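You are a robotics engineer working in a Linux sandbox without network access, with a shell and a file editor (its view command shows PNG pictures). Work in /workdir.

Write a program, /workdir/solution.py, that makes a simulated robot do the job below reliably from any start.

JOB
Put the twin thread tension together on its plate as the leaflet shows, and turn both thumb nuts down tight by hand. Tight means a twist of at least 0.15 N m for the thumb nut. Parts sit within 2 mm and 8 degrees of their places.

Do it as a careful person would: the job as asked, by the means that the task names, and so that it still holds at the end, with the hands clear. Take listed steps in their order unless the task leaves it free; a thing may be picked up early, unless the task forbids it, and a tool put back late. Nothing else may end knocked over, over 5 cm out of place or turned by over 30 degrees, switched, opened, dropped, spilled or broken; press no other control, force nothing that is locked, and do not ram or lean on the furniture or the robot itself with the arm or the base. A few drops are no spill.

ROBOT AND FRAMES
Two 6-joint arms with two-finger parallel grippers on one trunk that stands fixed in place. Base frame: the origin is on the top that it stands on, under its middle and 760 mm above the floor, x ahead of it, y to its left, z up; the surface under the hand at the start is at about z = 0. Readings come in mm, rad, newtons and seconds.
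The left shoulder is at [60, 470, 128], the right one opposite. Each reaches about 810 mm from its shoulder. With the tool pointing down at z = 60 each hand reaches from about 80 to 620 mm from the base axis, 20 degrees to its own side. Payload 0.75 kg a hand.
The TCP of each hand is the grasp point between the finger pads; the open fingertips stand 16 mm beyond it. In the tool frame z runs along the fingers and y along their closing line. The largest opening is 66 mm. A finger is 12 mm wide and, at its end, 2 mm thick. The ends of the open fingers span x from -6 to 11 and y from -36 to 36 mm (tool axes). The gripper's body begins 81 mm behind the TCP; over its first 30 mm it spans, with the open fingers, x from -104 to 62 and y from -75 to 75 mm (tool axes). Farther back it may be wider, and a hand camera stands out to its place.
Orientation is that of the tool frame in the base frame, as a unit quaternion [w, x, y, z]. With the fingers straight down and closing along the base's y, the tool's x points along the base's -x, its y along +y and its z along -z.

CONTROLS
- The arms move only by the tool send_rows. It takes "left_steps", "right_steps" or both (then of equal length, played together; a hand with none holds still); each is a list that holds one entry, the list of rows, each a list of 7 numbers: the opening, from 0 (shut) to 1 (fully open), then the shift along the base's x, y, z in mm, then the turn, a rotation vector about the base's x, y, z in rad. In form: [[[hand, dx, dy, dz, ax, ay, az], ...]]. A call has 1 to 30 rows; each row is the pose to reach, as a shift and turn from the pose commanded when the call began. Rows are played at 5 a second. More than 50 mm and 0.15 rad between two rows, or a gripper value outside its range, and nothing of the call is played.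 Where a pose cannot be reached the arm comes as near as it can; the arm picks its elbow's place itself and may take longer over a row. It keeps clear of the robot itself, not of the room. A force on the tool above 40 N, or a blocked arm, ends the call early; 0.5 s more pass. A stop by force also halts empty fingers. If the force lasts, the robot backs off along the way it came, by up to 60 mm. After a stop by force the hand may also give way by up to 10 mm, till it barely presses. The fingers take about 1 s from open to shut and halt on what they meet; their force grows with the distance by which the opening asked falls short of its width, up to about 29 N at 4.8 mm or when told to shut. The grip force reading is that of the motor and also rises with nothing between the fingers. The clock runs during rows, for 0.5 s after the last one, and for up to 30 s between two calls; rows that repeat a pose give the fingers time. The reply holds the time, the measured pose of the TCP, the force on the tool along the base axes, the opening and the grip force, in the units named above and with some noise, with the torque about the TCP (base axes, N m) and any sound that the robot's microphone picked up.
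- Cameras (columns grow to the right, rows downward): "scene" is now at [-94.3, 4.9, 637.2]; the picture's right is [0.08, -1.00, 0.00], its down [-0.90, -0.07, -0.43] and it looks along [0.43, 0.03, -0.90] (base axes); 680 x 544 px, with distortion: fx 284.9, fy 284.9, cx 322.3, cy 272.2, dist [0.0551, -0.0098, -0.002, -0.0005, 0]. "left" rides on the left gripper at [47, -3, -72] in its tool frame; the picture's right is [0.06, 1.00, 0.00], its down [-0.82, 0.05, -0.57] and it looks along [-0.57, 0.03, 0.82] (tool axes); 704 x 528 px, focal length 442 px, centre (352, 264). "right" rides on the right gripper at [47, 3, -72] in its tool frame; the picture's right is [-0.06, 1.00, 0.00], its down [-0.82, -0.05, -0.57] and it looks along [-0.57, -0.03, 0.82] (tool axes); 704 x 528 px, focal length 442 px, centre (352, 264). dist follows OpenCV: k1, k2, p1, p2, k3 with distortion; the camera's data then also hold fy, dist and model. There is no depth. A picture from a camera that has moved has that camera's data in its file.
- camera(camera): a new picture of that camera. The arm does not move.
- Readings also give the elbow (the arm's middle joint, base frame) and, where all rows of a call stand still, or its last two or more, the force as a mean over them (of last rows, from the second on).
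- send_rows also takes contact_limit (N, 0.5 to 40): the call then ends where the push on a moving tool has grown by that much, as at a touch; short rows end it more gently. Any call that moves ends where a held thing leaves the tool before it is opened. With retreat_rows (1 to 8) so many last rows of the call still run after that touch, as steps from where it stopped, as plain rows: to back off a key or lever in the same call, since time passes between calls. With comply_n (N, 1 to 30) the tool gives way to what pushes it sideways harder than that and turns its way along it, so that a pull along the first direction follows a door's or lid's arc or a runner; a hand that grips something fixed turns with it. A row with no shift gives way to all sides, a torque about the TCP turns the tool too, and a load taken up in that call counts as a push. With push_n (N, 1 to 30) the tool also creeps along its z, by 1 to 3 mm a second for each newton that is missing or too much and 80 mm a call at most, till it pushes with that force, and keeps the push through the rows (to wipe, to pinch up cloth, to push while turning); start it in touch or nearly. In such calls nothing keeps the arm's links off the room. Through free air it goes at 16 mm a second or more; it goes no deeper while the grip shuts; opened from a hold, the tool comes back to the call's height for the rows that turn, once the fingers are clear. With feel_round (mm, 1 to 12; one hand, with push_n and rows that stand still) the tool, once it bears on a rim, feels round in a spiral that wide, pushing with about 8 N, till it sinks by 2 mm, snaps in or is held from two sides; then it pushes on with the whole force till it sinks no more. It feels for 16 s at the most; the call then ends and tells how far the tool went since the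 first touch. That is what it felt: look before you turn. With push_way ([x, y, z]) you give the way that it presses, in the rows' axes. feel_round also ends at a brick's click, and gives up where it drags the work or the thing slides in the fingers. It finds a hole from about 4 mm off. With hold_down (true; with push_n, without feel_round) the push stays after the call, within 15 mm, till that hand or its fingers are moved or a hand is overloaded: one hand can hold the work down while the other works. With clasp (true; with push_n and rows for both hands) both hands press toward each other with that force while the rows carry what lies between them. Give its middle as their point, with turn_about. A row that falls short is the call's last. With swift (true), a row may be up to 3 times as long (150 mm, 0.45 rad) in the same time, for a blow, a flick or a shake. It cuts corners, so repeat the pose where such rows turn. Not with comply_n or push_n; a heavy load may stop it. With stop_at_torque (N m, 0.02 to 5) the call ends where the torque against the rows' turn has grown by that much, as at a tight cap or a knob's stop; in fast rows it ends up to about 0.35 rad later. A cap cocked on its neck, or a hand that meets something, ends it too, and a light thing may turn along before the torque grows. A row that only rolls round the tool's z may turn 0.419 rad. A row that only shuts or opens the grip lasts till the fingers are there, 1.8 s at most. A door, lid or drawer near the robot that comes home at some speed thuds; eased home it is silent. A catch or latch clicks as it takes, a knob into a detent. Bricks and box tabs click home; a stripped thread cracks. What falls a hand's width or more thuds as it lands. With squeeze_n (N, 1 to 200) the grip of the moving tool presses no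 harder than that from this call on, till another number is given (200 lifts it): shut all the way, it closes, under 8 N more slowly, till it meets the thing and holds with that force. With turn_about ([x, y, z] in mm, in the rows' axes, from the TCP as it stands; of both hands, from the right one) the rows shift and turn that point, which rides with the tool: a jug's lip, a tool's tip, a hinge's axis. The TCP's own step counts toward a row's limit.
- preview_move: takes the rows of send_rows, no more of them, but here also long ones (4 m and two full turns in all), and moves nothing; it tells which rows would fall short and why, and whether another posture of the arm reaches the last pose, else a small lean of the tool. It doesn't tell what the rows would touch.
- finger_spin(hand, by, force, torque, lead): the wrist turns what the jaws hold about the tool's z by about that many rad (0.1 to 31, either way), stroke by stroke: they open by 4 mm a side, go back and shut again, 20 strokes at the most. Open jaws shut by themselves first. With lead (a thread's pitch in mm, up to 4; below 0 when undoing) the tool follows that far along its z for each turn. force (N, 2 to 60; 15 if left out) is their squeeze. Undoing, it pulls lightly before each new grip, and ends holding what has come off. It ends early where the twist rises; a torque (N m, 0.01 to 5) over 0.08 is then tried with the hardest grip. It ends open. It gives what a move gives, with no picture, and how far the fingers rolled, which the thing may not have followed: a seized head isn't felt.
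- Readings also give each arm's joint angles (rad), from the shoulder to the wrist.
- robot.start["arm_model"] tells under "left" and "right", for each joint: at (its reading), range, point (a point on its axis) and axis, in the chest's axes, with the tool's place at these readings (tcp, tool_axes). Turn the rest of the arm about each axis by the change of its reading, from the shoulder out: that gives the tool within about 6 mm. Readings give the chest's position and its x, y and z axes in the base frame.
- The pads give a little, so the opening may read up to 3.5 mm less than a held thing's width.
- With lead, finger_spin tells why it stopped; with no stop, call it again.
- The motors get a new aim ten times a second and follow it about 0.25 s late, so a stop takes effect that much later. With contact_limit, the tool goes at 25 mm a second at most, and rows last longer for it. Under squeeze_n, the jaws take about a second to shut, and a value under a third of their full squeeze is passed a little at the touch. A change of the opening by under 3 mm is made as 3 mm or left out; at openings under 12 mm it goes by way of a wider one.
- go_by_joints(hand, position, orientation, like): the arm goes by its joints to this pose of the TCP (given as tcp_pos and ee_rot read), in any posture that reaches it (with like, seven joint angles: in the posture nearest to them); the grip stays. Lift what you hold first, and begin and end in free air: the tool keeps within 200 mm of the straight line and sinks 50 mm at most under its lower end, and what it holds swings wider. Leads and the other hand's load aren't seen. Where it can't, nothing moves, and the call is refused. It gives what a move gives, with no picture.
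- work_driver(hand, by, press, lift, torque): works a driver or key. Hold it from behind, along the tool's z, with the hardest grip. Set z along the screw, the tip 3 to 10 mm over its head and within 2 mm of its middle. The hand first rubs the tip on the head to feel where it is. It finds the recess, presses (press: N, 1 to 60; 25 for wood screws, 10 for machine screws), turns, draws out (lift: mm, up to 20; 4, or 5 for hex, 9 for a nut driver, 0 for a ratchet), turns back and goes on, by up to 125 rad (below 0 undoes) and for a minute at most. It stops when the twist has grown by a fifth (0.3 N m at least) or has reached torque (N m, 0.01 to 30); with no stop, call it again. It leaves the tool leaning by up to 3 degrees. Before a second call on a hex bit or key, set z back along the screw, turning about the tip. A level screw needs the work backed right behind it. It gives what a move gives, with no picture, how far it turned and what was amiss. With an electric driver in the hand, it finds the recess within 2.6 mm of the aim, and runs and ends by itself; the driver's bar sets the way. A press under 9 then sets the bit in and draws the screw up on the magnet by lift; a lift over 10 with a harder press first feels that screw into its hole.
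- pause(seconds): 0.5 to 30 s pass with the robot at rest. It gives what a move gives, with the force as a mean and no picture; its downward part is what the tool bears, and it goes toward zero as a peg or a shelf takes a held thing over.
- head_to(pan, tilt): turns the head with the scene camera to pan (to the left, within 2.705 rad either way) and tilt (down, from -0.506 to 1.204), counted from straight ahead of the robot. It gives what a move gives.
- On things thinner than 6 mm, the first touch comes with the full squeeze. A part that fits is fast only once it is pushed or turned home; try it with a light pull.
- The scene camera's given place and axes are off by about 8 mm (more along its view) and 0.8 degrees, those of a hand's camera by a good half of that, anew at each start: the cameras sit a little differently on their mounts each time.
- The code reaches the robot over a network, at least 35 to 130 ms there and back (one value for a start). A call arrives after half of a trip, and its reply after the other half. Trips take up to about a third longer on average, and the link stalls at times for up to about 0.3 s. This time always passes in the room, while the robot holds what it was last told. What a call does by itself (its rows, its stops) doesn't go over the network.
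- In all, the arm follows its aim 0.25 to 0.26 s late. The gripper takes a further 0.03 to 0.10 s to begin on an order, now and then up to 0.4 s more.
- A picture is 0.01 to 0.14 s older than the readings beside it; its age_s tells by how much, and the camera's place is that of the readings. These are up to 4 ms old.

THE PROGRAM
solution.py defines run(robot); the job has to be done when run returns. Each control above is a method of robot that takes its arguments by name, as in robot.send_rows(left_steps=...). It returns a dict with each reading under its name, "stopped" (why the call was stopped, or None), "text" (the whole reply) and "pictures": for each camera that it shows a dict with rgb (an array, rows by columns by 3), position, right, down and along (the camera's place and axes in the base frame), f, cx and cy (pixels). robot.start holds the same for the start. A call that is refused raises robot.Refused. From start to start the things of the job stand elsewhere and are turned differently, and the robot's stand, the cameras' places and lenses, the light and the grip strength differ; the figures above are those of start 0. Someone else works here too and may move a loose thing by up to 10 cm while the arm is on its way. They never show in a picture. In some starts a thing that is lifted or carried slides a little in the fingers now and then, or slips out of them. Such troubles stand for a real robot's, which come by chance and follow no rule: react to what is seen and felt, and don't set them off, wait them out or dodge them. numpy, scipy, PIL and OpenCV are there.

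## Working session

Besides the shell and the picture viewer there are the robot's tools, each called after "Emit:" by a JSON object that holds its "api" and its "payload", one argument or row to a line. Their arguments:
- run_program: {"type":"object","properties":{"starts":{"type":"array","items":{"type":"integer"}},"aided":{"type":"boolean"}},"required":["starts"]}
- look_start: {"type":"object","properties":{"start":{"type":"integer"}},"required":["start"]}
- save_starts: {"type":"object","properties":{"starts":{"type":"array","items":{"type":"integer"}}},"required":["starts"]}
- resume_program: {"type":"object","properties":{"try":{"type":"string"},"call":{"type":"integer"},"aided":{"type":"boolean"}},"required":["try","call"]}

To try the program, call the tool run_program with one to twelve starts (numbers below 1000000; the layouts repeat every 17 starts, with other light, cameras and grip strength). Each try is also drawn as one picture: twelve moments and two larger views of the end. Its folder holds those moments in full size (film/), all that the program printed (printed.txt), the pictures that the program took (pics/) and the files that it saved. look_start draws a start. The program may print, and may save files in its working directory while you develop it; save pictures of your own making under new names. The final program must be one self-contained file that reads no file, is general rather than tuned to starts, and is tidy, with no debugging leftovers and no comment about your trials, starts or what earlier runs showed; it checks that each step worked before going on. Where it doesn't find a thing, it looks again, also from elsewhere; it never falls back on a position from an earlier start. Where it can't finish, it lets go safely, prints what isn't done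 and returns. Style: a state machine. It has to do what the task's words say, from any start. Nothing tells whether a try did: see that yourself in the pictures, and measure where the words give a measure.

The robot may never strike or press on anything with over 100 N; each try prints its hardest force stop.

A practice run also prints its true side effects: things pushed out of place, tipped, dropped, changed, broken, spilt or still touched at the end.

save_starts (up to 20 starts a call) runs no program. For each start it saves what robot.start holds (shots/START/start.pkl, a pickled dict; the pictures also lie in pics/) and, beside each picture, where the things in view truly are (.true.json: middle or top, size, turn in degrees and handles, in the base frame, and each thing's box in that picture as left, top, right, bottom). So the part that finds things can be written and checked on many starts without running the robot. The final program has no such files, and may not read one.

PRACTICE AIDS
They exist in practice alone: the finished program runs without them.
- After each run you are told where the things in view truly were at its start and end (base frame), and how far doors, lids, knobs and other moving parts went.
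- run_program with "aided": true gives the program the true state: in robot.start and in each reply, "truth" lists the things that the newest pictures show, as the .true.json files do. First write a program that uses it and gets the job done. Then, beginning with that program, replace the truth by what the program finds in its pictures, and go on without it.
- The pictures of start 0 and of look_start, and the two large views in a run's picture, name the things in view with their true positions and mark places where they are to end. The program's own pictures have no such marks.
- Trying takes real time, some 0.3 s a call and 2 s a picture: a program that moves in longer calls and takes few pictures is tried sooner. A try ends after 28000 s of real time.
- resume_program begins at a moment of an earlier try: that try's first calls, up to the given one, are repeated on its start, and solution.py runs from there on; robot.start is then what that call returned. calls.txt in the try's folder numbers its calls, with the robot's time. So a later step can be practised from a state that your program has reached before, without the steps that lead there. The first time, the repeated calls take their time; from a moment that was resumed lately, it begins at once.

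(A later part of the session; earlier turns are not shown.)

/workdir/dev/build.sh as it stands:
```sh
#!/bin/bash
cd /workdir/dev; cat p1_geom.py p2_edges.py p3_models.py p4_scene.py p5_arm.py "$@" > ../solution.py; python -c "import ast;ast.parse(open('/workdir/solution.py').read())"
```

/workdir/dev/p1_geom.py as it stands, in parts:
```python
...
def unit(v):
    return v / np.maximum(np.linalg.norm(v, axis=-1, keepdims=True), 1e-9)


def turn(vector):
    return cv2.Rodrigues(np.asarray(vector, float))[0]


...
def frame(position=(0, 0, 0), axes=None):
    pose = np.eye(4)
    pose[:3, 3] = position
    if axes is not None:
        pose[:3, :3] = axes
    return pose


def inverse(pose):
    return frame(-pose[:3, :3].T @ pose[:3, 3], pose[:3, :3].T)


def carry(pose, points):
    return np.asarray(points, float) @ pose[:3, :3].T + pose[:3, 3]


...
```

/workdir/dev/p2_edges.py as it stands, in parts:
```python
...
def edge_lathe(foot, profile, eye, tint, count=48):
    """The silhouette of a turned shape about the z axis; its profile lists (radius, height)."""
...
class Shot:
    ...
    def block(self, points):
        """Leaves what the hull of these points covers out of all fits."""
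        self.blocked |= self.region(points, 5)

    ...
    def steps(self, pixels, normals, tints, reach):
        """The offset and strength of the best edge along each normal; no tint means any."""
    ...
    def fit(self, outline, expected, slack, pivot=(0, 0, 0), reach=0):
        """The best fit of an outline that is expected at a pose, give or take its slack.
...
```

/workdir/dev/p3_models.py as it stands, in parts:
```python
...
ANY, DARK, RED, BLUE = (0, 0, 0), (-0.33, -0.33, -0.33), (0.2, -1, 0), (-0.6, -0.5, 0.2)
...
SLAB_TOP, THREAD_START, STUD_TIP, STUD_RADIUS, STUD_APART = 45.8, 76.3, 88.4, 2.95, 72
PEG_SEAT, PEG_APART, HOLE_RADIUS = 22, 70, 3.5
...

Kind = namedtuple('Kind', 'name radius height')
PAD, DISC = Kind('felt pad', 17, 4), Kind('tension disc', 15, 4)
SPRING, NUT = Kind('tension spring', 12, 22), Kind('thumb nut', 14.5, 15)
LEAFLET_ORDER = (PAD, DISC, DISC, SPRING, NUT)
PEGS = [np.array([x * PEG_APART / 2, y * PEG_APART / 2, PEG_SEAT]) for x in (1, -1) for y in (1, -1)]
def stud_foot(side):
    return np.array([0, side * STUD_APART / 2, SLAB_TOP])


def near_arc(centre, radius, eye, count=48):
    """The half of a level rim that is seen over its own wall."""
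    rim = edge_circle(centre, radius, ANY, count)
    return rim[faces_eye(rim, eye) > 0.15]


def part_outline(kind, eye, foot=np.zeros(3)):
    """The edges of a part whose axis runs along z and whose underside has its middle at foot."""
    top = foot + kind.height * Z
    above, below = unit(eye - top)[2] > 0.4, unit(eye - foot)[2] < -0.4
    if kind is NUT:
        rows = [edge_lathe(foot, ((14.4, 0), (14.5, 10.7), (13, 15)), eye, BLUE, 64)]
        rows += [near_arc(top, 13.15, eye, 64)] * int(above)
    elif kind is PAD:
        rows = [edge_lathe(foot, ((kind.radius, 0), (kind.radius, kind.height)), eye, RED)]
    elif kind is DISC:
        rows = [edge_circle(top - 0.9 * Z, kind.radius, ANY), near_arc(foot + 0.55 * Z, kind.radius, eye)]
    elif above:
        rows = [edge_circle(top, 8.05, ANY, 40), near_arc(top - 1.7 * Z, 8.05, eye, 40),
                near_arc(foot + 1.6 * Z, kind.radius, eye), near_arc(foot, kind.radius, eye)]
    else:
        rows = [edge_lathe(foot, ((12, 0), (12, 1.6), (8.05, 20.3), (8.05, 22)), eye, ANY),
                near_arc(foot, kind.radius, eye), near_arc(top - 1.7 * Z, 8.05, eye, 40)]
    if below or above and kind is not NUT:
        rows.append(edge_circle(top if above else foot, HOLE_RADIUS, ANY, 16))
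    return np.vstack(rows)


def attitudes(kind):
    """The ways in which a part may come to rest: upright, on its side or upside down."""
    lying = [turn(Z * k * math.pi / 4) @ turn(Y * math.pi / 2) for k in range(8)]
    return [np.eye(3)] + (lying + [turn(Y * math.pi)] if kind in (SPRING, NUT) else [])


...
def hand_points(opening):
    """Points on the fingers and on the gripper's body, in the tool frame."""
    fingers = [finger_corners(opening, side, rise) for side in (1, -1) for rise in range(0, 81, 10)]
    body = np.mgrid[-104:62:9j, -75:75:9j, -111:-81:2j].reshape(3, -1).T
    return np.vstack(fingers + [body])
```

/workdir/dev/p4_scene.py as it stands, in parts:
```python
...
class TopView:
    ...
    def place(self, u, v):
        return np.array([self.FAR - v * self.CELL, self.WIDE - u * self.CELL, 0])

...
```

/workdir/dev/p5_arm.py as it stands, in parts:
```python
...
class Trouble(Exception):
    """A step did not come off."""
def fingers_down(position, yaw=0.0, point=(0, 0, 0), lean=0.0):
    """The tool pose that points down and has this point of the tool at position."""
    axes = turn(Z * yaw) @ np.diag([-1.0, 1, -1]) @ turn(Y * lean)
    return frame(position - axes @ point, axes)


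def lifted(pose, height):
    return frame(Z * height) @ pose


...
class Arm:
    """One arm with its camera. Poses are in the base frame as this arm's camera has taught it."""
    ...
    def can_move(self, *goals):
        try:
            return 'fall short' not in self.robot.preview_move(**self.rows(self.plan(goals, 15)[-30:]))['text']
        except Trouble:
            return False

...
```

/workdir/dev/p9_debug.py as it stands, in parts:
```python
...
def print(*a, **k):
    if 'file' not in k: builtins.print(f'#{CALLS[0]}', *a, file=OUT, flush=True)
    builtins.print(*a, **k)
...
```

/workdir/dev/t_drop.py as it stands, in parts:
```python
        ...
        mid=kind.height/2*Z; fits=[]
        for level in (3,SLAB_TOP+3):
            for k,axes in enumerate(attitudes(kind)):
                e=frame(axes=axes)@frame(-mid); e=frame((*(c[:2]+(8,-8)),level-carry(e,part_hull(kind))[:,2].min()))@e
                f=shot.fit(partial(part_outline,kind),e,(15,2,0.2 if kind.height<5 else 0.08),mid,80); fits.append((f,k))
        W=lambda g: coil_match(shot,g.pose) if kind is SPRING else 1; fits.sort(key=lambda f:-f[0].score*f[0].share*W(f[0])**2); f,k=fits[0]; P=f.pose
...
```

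```bash
cd /workdir/dev && timeout 550 python t_drop.py 2>&1 | cut -c1-200
```

```text
0 33 felt pad [221.  92.  48.] err [-2.22  5.78 -1.33] [(0, 1.0, 55, 1.0, 2), (0, 0.34, 14, 1.0, 17)] 0.4
0 61 felt pad [241.  22.  48.] err [10.82 -4.01  0.08] [(0, 1.0, 59, 1.0, 2), (0, 0.31, 12, 1.0, 53)] 0.4
0 85 tension disc [245.  17.  52.] err [-1.31  6.21 -0.5 ] [(0, 0.93, 53, 1.0, 2), (0, 0.55, 31, 1.0, 42)] 0.5
0 109 tension disc [150.  20.   2.] err [ 9.86 -3.39  2.42] [(0, 0.95, 55, 1.0, 2), (0, 0.59, 23, 1.0, 34)] 0.5
0 137 tension disc [243.  42.  52.] err [ -0.23 -18.9   -1.16] [(0, 0.79, 48, 1.0, 3), (0, 0.61, 26, 1.0, 20)] 0.5
0 190 tension spring [245.  61.  59.] err [ -6.04 -27.08   6.91] [(9, 0.68, 68, 0.59, 172), (8, 0.69, 57, 0.57, 92), (9, 0.71, 73, 0.43, 174)] 7.4
0 217 tension spring [244.   7.  64.] err [ 20.11   7.57 -50.08] [(2, 0.68, 61, 0.64, 98), (1, 0.69, 57, 0.42, 97), (5, 0.68, 56, 0.43, 95)] 7.7
0 242 thumb nut [226.  20.  60.] err [-29.51 -16.03 -40.45] [(5, 0.82, 52, 1.0, 88), (1, 0.74, 42, 1.0, 93), (4, 0.6, 42, 1.0, 83)] 5.4
0 266 thumb nut [ 145. -287.    8.] err [ 6.54 -4.16  0.33] [(0, 0.97, 64, 1.0, 1), (9, 0.8, 61, 1.0, 177), (6, 0.47, 24, 1.0, 69)] 4.6
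1 34 felt pad [248.  -9.  48.] err [ 2.26  0.58 -1.72] [(0, 0.98, 58, 1.0, 1), (0, 0.34, 17, 1.0, 23)] 0.3
1 77 tension disc [378. -55.  15.] err [50.16 -9.27 37.47] [(0, 0.63, 31, 1.0, 40), (0, 0.43, 17, 1.0, 9)] 0.4
1 117 tension disc [205. 118.   2.] err [2.3  1.62 1.79] [(0, 0.92, 48, 1.0, 3), (0, 0.43, 26, 1.0, 23)] 0.4
1 161 tension spring [217.  53.  57.] err [ 2.28  1.16 -0.89] [(0, 0.94, 70, 0.67, 1), (9, 0.66, 74, 0.67, 172), (9, 0.83, 87, 0.46, 171)] 6.4
1 204 thumb nut [98. 14.  8.] err [ 3.19  1.49 -2.31] [(9, 0.95, 80, 1.0, 171), (0, 1.0, 72, 1.0, 8), (2, 0.54, 24, 1.0, 89)] 5.6
3 32 felt pad [220. 219.   7.] err [ 1.54  1.9  -1.5 ] [(0, 0.97, 55, 1.0, 20), (0, 0.44, 18, 1.0, 38)] 0.5
3 64 tension disc [245.  62.  48.] err [2.76 1.81 1.99] [(0, 0.65, 39, 1.0, 23), (0, 0.69, 30, 1.0, 0)] 0.5
3 92 tension disc [219. 282.  12.] err [ 1.17  2.01 -2.84] [(0, 0.94, 48, 1.0, 2), (0, 0.67, 39, 1.0, 25)] 0.5
3 159 thumb nut [300.  89.   8.] err [ 0.42  1.1  -0.8 ] [(0, 0.96, 59, 1.0, 1), (9, 0.78, 52, 1.0, 176), (5, 0.71, 46, 1.0, 86)] 4.0
5 37 felt pad [292. -67.  48.] err [-8.51  3.26  1.19] [(0, 1.0, 26, 1.0, 12), (0, 0.44, 16, 1.0, 23)] 0.3
5 63 felt pad [284. -78.  52.] err [-3.15 -1.08 -1.2 ] [(0, 0.75, 46, 1.0, 2), (0, 0.38, 15, 1.0, 51)] 0.3
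5 90 tension disc [370. 123.   8.] err [-7.15  1.19 -1.28] [(0, 0.95, 58, 1.0, 25), (0, 0.36, 18, 1.0, 35)] 0.3
5 113 tension disc [ 302. -164.   10.] err [-5.36 -1.86 -1.39] [(0, 0.94, 52, 1.0, 3), (0, 0.51, 27, 1.0, 22)] 0.3
5 165 tension disc [304. -94.  58.] err [-4.46 -0.82 -2.54] [(0, 0.96, 59, 1.0, 7), (0, 0.61, 30, 1.0, 27)] 0.3
5 193 tension spring [ 120. -176.   10.] err [-9.66  3.13  5.19] [(2, 0.69, 52, 0.74, 102), (9, 0.7, 74, 0.6, 169), (9, 0.65, 56, 0.63, 166)] 6.4
6 34 felt pad [291.  60.   2.] err [-11.65  -0.59  -1.16] [(0, 1.0, 57, 1.0, 6), (0, 0.44, 18, 1.0, 41)] 0.5
6 59 felt pad [233. -86.   2.] err [-11.13   4.52  -0.2 ] [(0, 1.0, 57, 1.0, 5), (0, 0.36, 18, 1.0, 29)] 0.4
6 119 tension disc [186. 135.   7.] err [-11.26  -0.19  -2.05] [(0, 0.89, 42, 1.0, 14), (0, 0.49, 24, 1.0, 31)] 0.5
6 145 tension disc [229. -25.  48.] err [-14.23   4.19   0.24] [(0, 0.87, 55, 1.0, 3), (0, 0.55, 21, 1.0, 13)] 0.5
6 193 tension spring [281.  53.  14.] err [-16.39   4.7    0.52] [(9, 0.78, 83, 0.39, 171), (0, 0.57, 37, 0.46, 13), (7, 0.48, 38, 0.32, 83)] 7.6
6 216 thumb nut [266. 117.  16.] err [-11.97  -1.07  -2.84] [(0, 0.83, 54, 1.0, 1), (1, 0.73, 49, 1.0, 86), (9, 0.73, 49, 1.0, 164)] 5.6
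6 243 thumb nut [230.  -6.  93.] err [ 32.16  45.01 -75.73] [(5, 0.64, 40, 1.0, 103), (1, 0.58, 37, 1.0, 78), (5, 0.58, 36, 1.0, 102)] 5.8
7 35 felt pad [220.  95.  48.] err [-1.3   0.74 -2.07] [(0, 1.0, 54, 1.0, 2), (0, 0.42, 17, 1.0, 25)] 0.4
7 61 felt pad [235. -60.  10.] err [ 7.38 -6.03 -2.62] [(0, 0.98, 52, 1.0, 3), (0, 0.5, 24, 1.0, 36)] 0.5
7 197 thumb nut [140. 164.   8.] err [-1.37  2.78 -0.2 ] [(0, 1.0, 65, 1.0, 1), (9, 0.78, 61, 1.0, 176), (5, 0.54, 35, 1.0, 103)] 5.9
```

```bash
cd /workdir/dev && python - <<'E'
import re
s=open('p3_models.py').read()
s=s.replace('''Kind = namedtuple('Kind', 'name radius height')
PAD, DISC = Kind('felt pad', 17, 4), Kind('tension disc', 15, 4)
SPRING, NUT = Kind('tension spring', 12, 22), Kind('thumb nut', 14.5, 15)''','''Kind = namedtuple('Kind', 'name radius height waist')
PAD, DISC = Kind('felt pad', 17, 4, 2), Kind('tension disc', 15, 4, 2)
SPRING, NUT = Kind('tension spring', 12, 22, 2), Kind('thumb nut', 14.5, 15, 7.5)''')
s=s.replace('''        rows = [edge_lathe(foot, ((12, 0), (12, 1.6), (8.05, 20.3), (8.05, 22)), eye, ANY),
                near_arc(foot, kind.radius, eye), near_arc(top - 1.7 * Z, 8.05, eye, 40)]
''','''        rows = [edge_lathe(foot, ((12, 0), (12, 1.6), (8.05, 20.3), (8.05, 22)), eye, ANY),
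                near_arc(foot, kind.radius, eye)]
        rows += [near_arc(top - 1.7 * Z, 8.05, eye, 40)] * int(not below)
''')
s=s.replace('''    lying = [turn(Z * k * math.pi / 4) @ turn(Y * math.pi / 2) for k in range(8)]
    return [np.eye(3)] + (lying + [turn(Y * math.pi)] if kind in (SPRING, NUT) else [])
''','''    lying = [turn(Z * k * math.pi / 4) @ turn(Y * (1.76 if kind is SPRING else 1.57)) for k in range(8)]
    return [np.eye(3)] + {SPRING: lying, NUT: lying + [turn(Y * math.pi)]}.get(kind, [])
''')
open('p3_models.py','w').write(s)
s=open('t_drop.py').read()
s=s.replace("for level in (3,SLAB_TOP+3):","for level in (3,25,SLAB_TOP+3):").replace("0.2 if kind.height<5 else 0.08","0.2")
open('t_drop.py','w').write(s)
E
timeout 550 python t_drop.py spring nut 2>&1 | cut -c1-200
```

```text
0 190 tension spring [245.  61.  59.] err [  3.63   3.34 -27.47] [(4, 0.75, 61, 0.43, 98), (4, 0.7, 50, 0.43, 103), (7, 0.68, 50, 0.39, 102)] 11.7
0 217 tension spring [244.   7.  64.] err [ 8.45 -3.9  -5.28] [(2, 0.77, 60, 0.66, 123), (2, 0.62, 53, 0.63, 100), (1, 0.73, 57, 0.41, 101)] 11.9
0 242 thumb nut [226.  20.  60.] err [-29.33 -25.27 -34.56] [(5, 0.76, 48, 1.0, 87), (9, 0.66, 51, 1.0, 142), (0, 0.65, 38, 1.0, 31)] 9.8
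0 266 thumb nut [ 145. -287.    8.] err [ 6.65 -4.11 -0.08] [(0, 0.96, 64, 1.0, 1), (9, 0.77, 61, 1.0, 176), (0, 0.64, 38, 1.0, 23)] 8.4
1 161 tension spring [217.  53.  57.] err [ 2.45  1.   -1.07] [(0, 0.95, 67, 0.69, 1), (4, 0.72, 49, 0.49, 109), (4, 0.71, 57, 0.41, 118)] 9.6
1 204 thumb nut [98. 14.  8.] err [ 3.59  1.32 -2.45] [(9, 0.95, 78, 1.0, 168), (0, 1.0, 72, 1.0, 13), (0, 0.56, 36, 1.0, 30)] 7.1
3 159 thumb nut [300.  89.   8.] err [ 0.42  1.12 -0.81] [(0, 0.96, 59, 1.0, 1), (9, 0.77, 55, 1.0, 175), (1, 0.68, 41, 1.0, 94)] 7.0
5 193 tension spring [ 120. -176.   10.] err [-6.38  4.08  3.32] [(4, 0.64, 45, 0.63, 98), (8, 0.78, 47, 0.51, 87), (4, 0.59, 40, 0.6, 109)] 8.9
6 193 tension spring [281.  53.  14.] err [-8.97 -1.33 22.28] [(0, 0.61, 45, 0.57, 25), (8, 0.57, 47, 0.57, 103), (0, 0.72, 45, 0.47, 4)] 10.8
6 216 thumb nut [266. 117.  16.] err [ 11.13 -50.98  -5.  ] [(9, 0.81, 61, 1.0, 157), (4, 0.7, 58, 1.0, 75), (0, 0.72, 56, 1.0, 26)] 9.8
6 243 thumb nut [230.  -6.  93.] err [-13.57 -12.67 -59.  ] [(9, 0.76, 52, 1.0, 177), (5, 0.68, 42, 1.0, 103), (1, 0.68, 42, 1.0, 78)] 9.7
7 197 thumb nut [140. 164.   8.] err [-1.38  2.78 -0.21] [(0, 1.0, 65, 1.0, 1), (9, 0.76, 60, 1.0, 175), (0, 0.65, 41, 1.0, 24)] 9.9
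```

View /tmp/a.png

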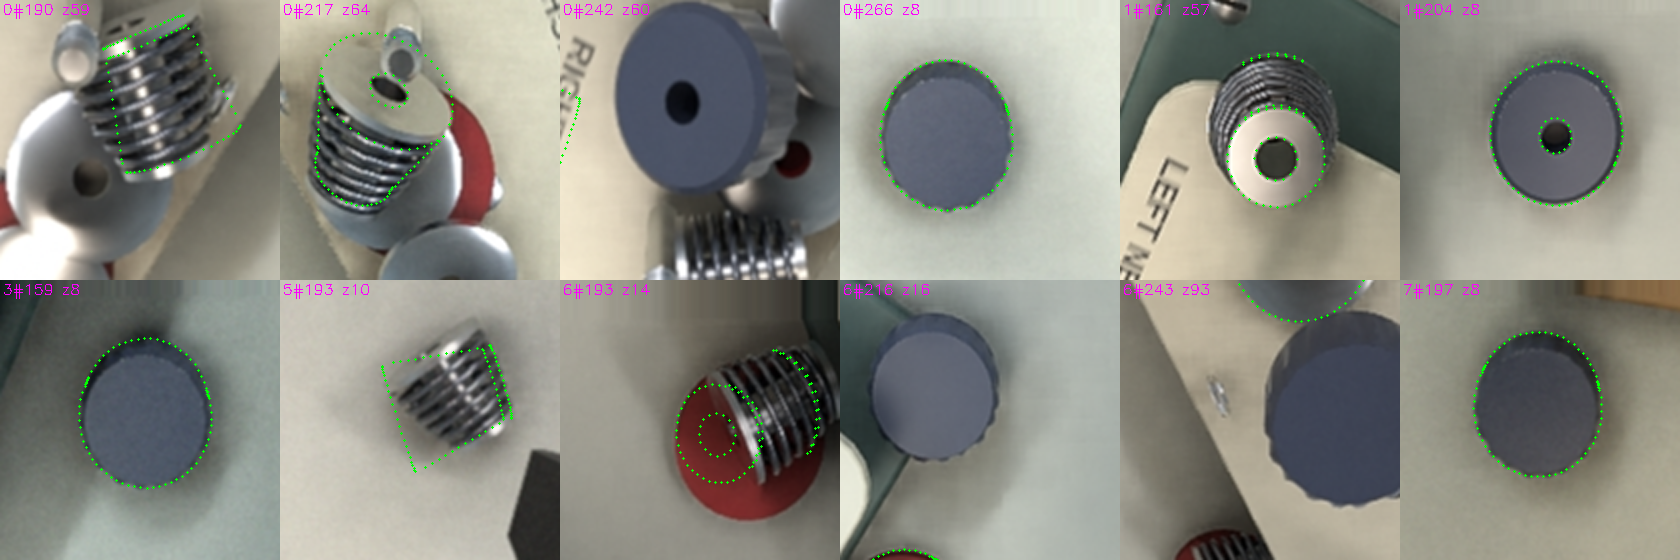

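```bash
cd /workdir/dev && cat > p7_job.py <<'E'


# ---------------------------------------------------------------- the job

FIRM_TWIST, SAFE_HEIGHT = 0.22, 150
Block = namedtuple('Block', 'pose half radius top')


class Missing(Trouble):
    """A thing was looked for and not found."""


def sure(fit, what, least=0.6):
    if fit.share < least:
        raise Trouble(f'{what} is not where it was expected')
    return fit.pose


def tilt(pose):
    return math.acos(np.clip(pose[2, 2], -1, 1))


def apart(a, b):
    return math.hypot(a[0] - b[0], a[1] - b[1])


def gap_to(block, points):
    """How far the points stay from an upright box with rounded corners."""
    aside = np.maximum(np.abs(carry(inverse(block.pose), points)[:, :2]) - block.half, 0)
    return np.maximum(np.linalg.norm(aside, axis=1) - block.radius, points[:, 2] - block.top).min()


class Station:
    """A stud, the arm on its side, and what that arm knows of the things around it."""

    def __init__(self, robot, name, side):
        self.name, self.side, self.arm = name, side, Arm(robot, name, side)
        self.tip = stud_foot(side) + (STUD_TIP - SLAB_TOP) * Z
        self.rest = np.array([220.0, side * 370, 200])
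        self.stack, self.pegged = [], []
        self.plate = self.board = self.shift = None

    @property
    def seat(self):
        return stud_foot(self.side) + Z * sum(kind.height for kind, _ in self.stack)


class Job:
    """The state machine. Each state is a method that returns the next state."""
    TRIES, MISSES = 8, 3
    HEAD_POSES = ((0, 1.12), (0.15, 1.04), (-0.15, 1.2))
    LEANS = (0, 0.2, -0.2, 0.35, -0.35, 0.55, -0.55, -0.7)

    def __init__(self, robot):
        self.robot = robot
        self.stations = [Station(robot, 'left', 1), Station(robot, 'right', -1)]
        self.steps = [(kind, station) for kind in LEAFLET_ORDER for station in self.stations]
        self.view = self.floor = self.grip = None
        self.begin_step()

    def begin_step(self):
        self.kind, self.station = self.steps[0]
        self.arm, self.part, self.earlier = self.station.arm, frame(self.station.rest), None
        self.troubles, self.misses, self.free_twists, self.tight = 0, 0, [], False

    def run(self):
        state = self.prepare
        while state:
            try:
                state = state()
            except (Trouble, self.robot.Refused) as trouble:
                self.misses += isinstance(trouble, Missing)
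                state = self.try_again(trouble, self.retreat)
        for kind, station in self.steps:
            print(f'Not done: a {kind.name} is not in its place on the {station.name} stud.')

    def try_again(self, why, state):
        print(f'{self.station.name} {self.kind.name}: {why}')
        self.troubles += 1
        return state if self.troubles <= self.TRIES and self.misses <= self.MISSES else self.give_up

    @property
    def slant(self):
        """The turn of the hand by which each new try looks from another side."""
        return self.station.side * (0, -0.35, 0.35)[self.troubles % 3]

    def outline(self, eye):
        return part_outline(self.kind, eye)

    def plate_outline(self, eye, added=()):
        return plate_outline(eye, [*added, *(part for station in self.stations for part in station.stack)])

    def holds(self):
        return self.arm.opening == 0 and -6 < self.arm.width - 2 * self.kind.radius < 2

    # -- choosing a pose for the hand

    def blocks(self, place):
        """The things that stand higher than a place, but for the peg or stud that carries it."""
        plate = self.station.plate
        blocks = [Block(plate, (40, 95), 0, 8), Block(plate, (22, 63), 12, SLAB_TOP)]
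        posts = []
        for station in self.stations:
            stud = plate @ frame(station.seat)
            posts += [Block(stud, 0, STUD_RADIUS, STUD_TIP), Block(stud, 0, PAD.radius, station.seat[2])]
            if station.board is not None:
                blocks.append(Block(station.board, 62, 0, 8))
                posts += [Block(station.board @ frame(peg), 0, 14, PEG_SEAT + SPRING.height) for peg in PEGS]
        blocks += [post for post in posts if apart(post.pose[:, 3], place) > 10]
        return [block for block in blocks if block.top > place[2]]

    def reach_for(self, place, point, misfit=lambda pose: 0, upright=Z, free_to=0):
        """The roomiest pose within reach that has this point of the tool at place.

        The fingers point against upright as far as they can. The leaflet is taken to lean back
        from just behind the plate, or from free_to along x."""
        arm, blocks, hand = self.arm, self.blocks(place), hand_points(2 * self.kind.radius + 16)
        leaflet = max(self.station.plate[0, 3] + 100, free_to)
        out = unit((place - arm.chain.shoulder) * (1, 1, 0))
        outward, rated = math.atan2(out[1], out[0]), []
        for lean, yaw in product(self.LEANS, outward + np.arange(-20, 21) * 0.15):
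            pose = fingers_down(place, yaw, point, lean)
            points = carry(pose, hand)
            room = min(25, np.min(leaflet + 0.49 * points[:, 2] - points[:, 0]),
                       *(gap_to(block, points) for block in blocks))
            if room > -4 and -2.8 < arm.side * yaw < 1.8:
                askew = math.acos(np.clip(-pose[:3, 2] @ upright, -1, 1)) + 2 * abs(pose[:3, 1] @ upright)
                rated.append((room - 3 * abs(yaw - outward - self.slant) - 60 * askew, pose))
        for margin in (8, 2):
            nearer = frame(-margin * out)
            for _, pose in sorted(rated, key=lambda item: -item[0]):
                above = lifted(pose, max(120 - pose[2, 3], 20))
                if arm.can_move(above, pose, nearer @ pose, nearer @ above):
                    return pose
        return None
E
echo
```

```text
(no output)
```

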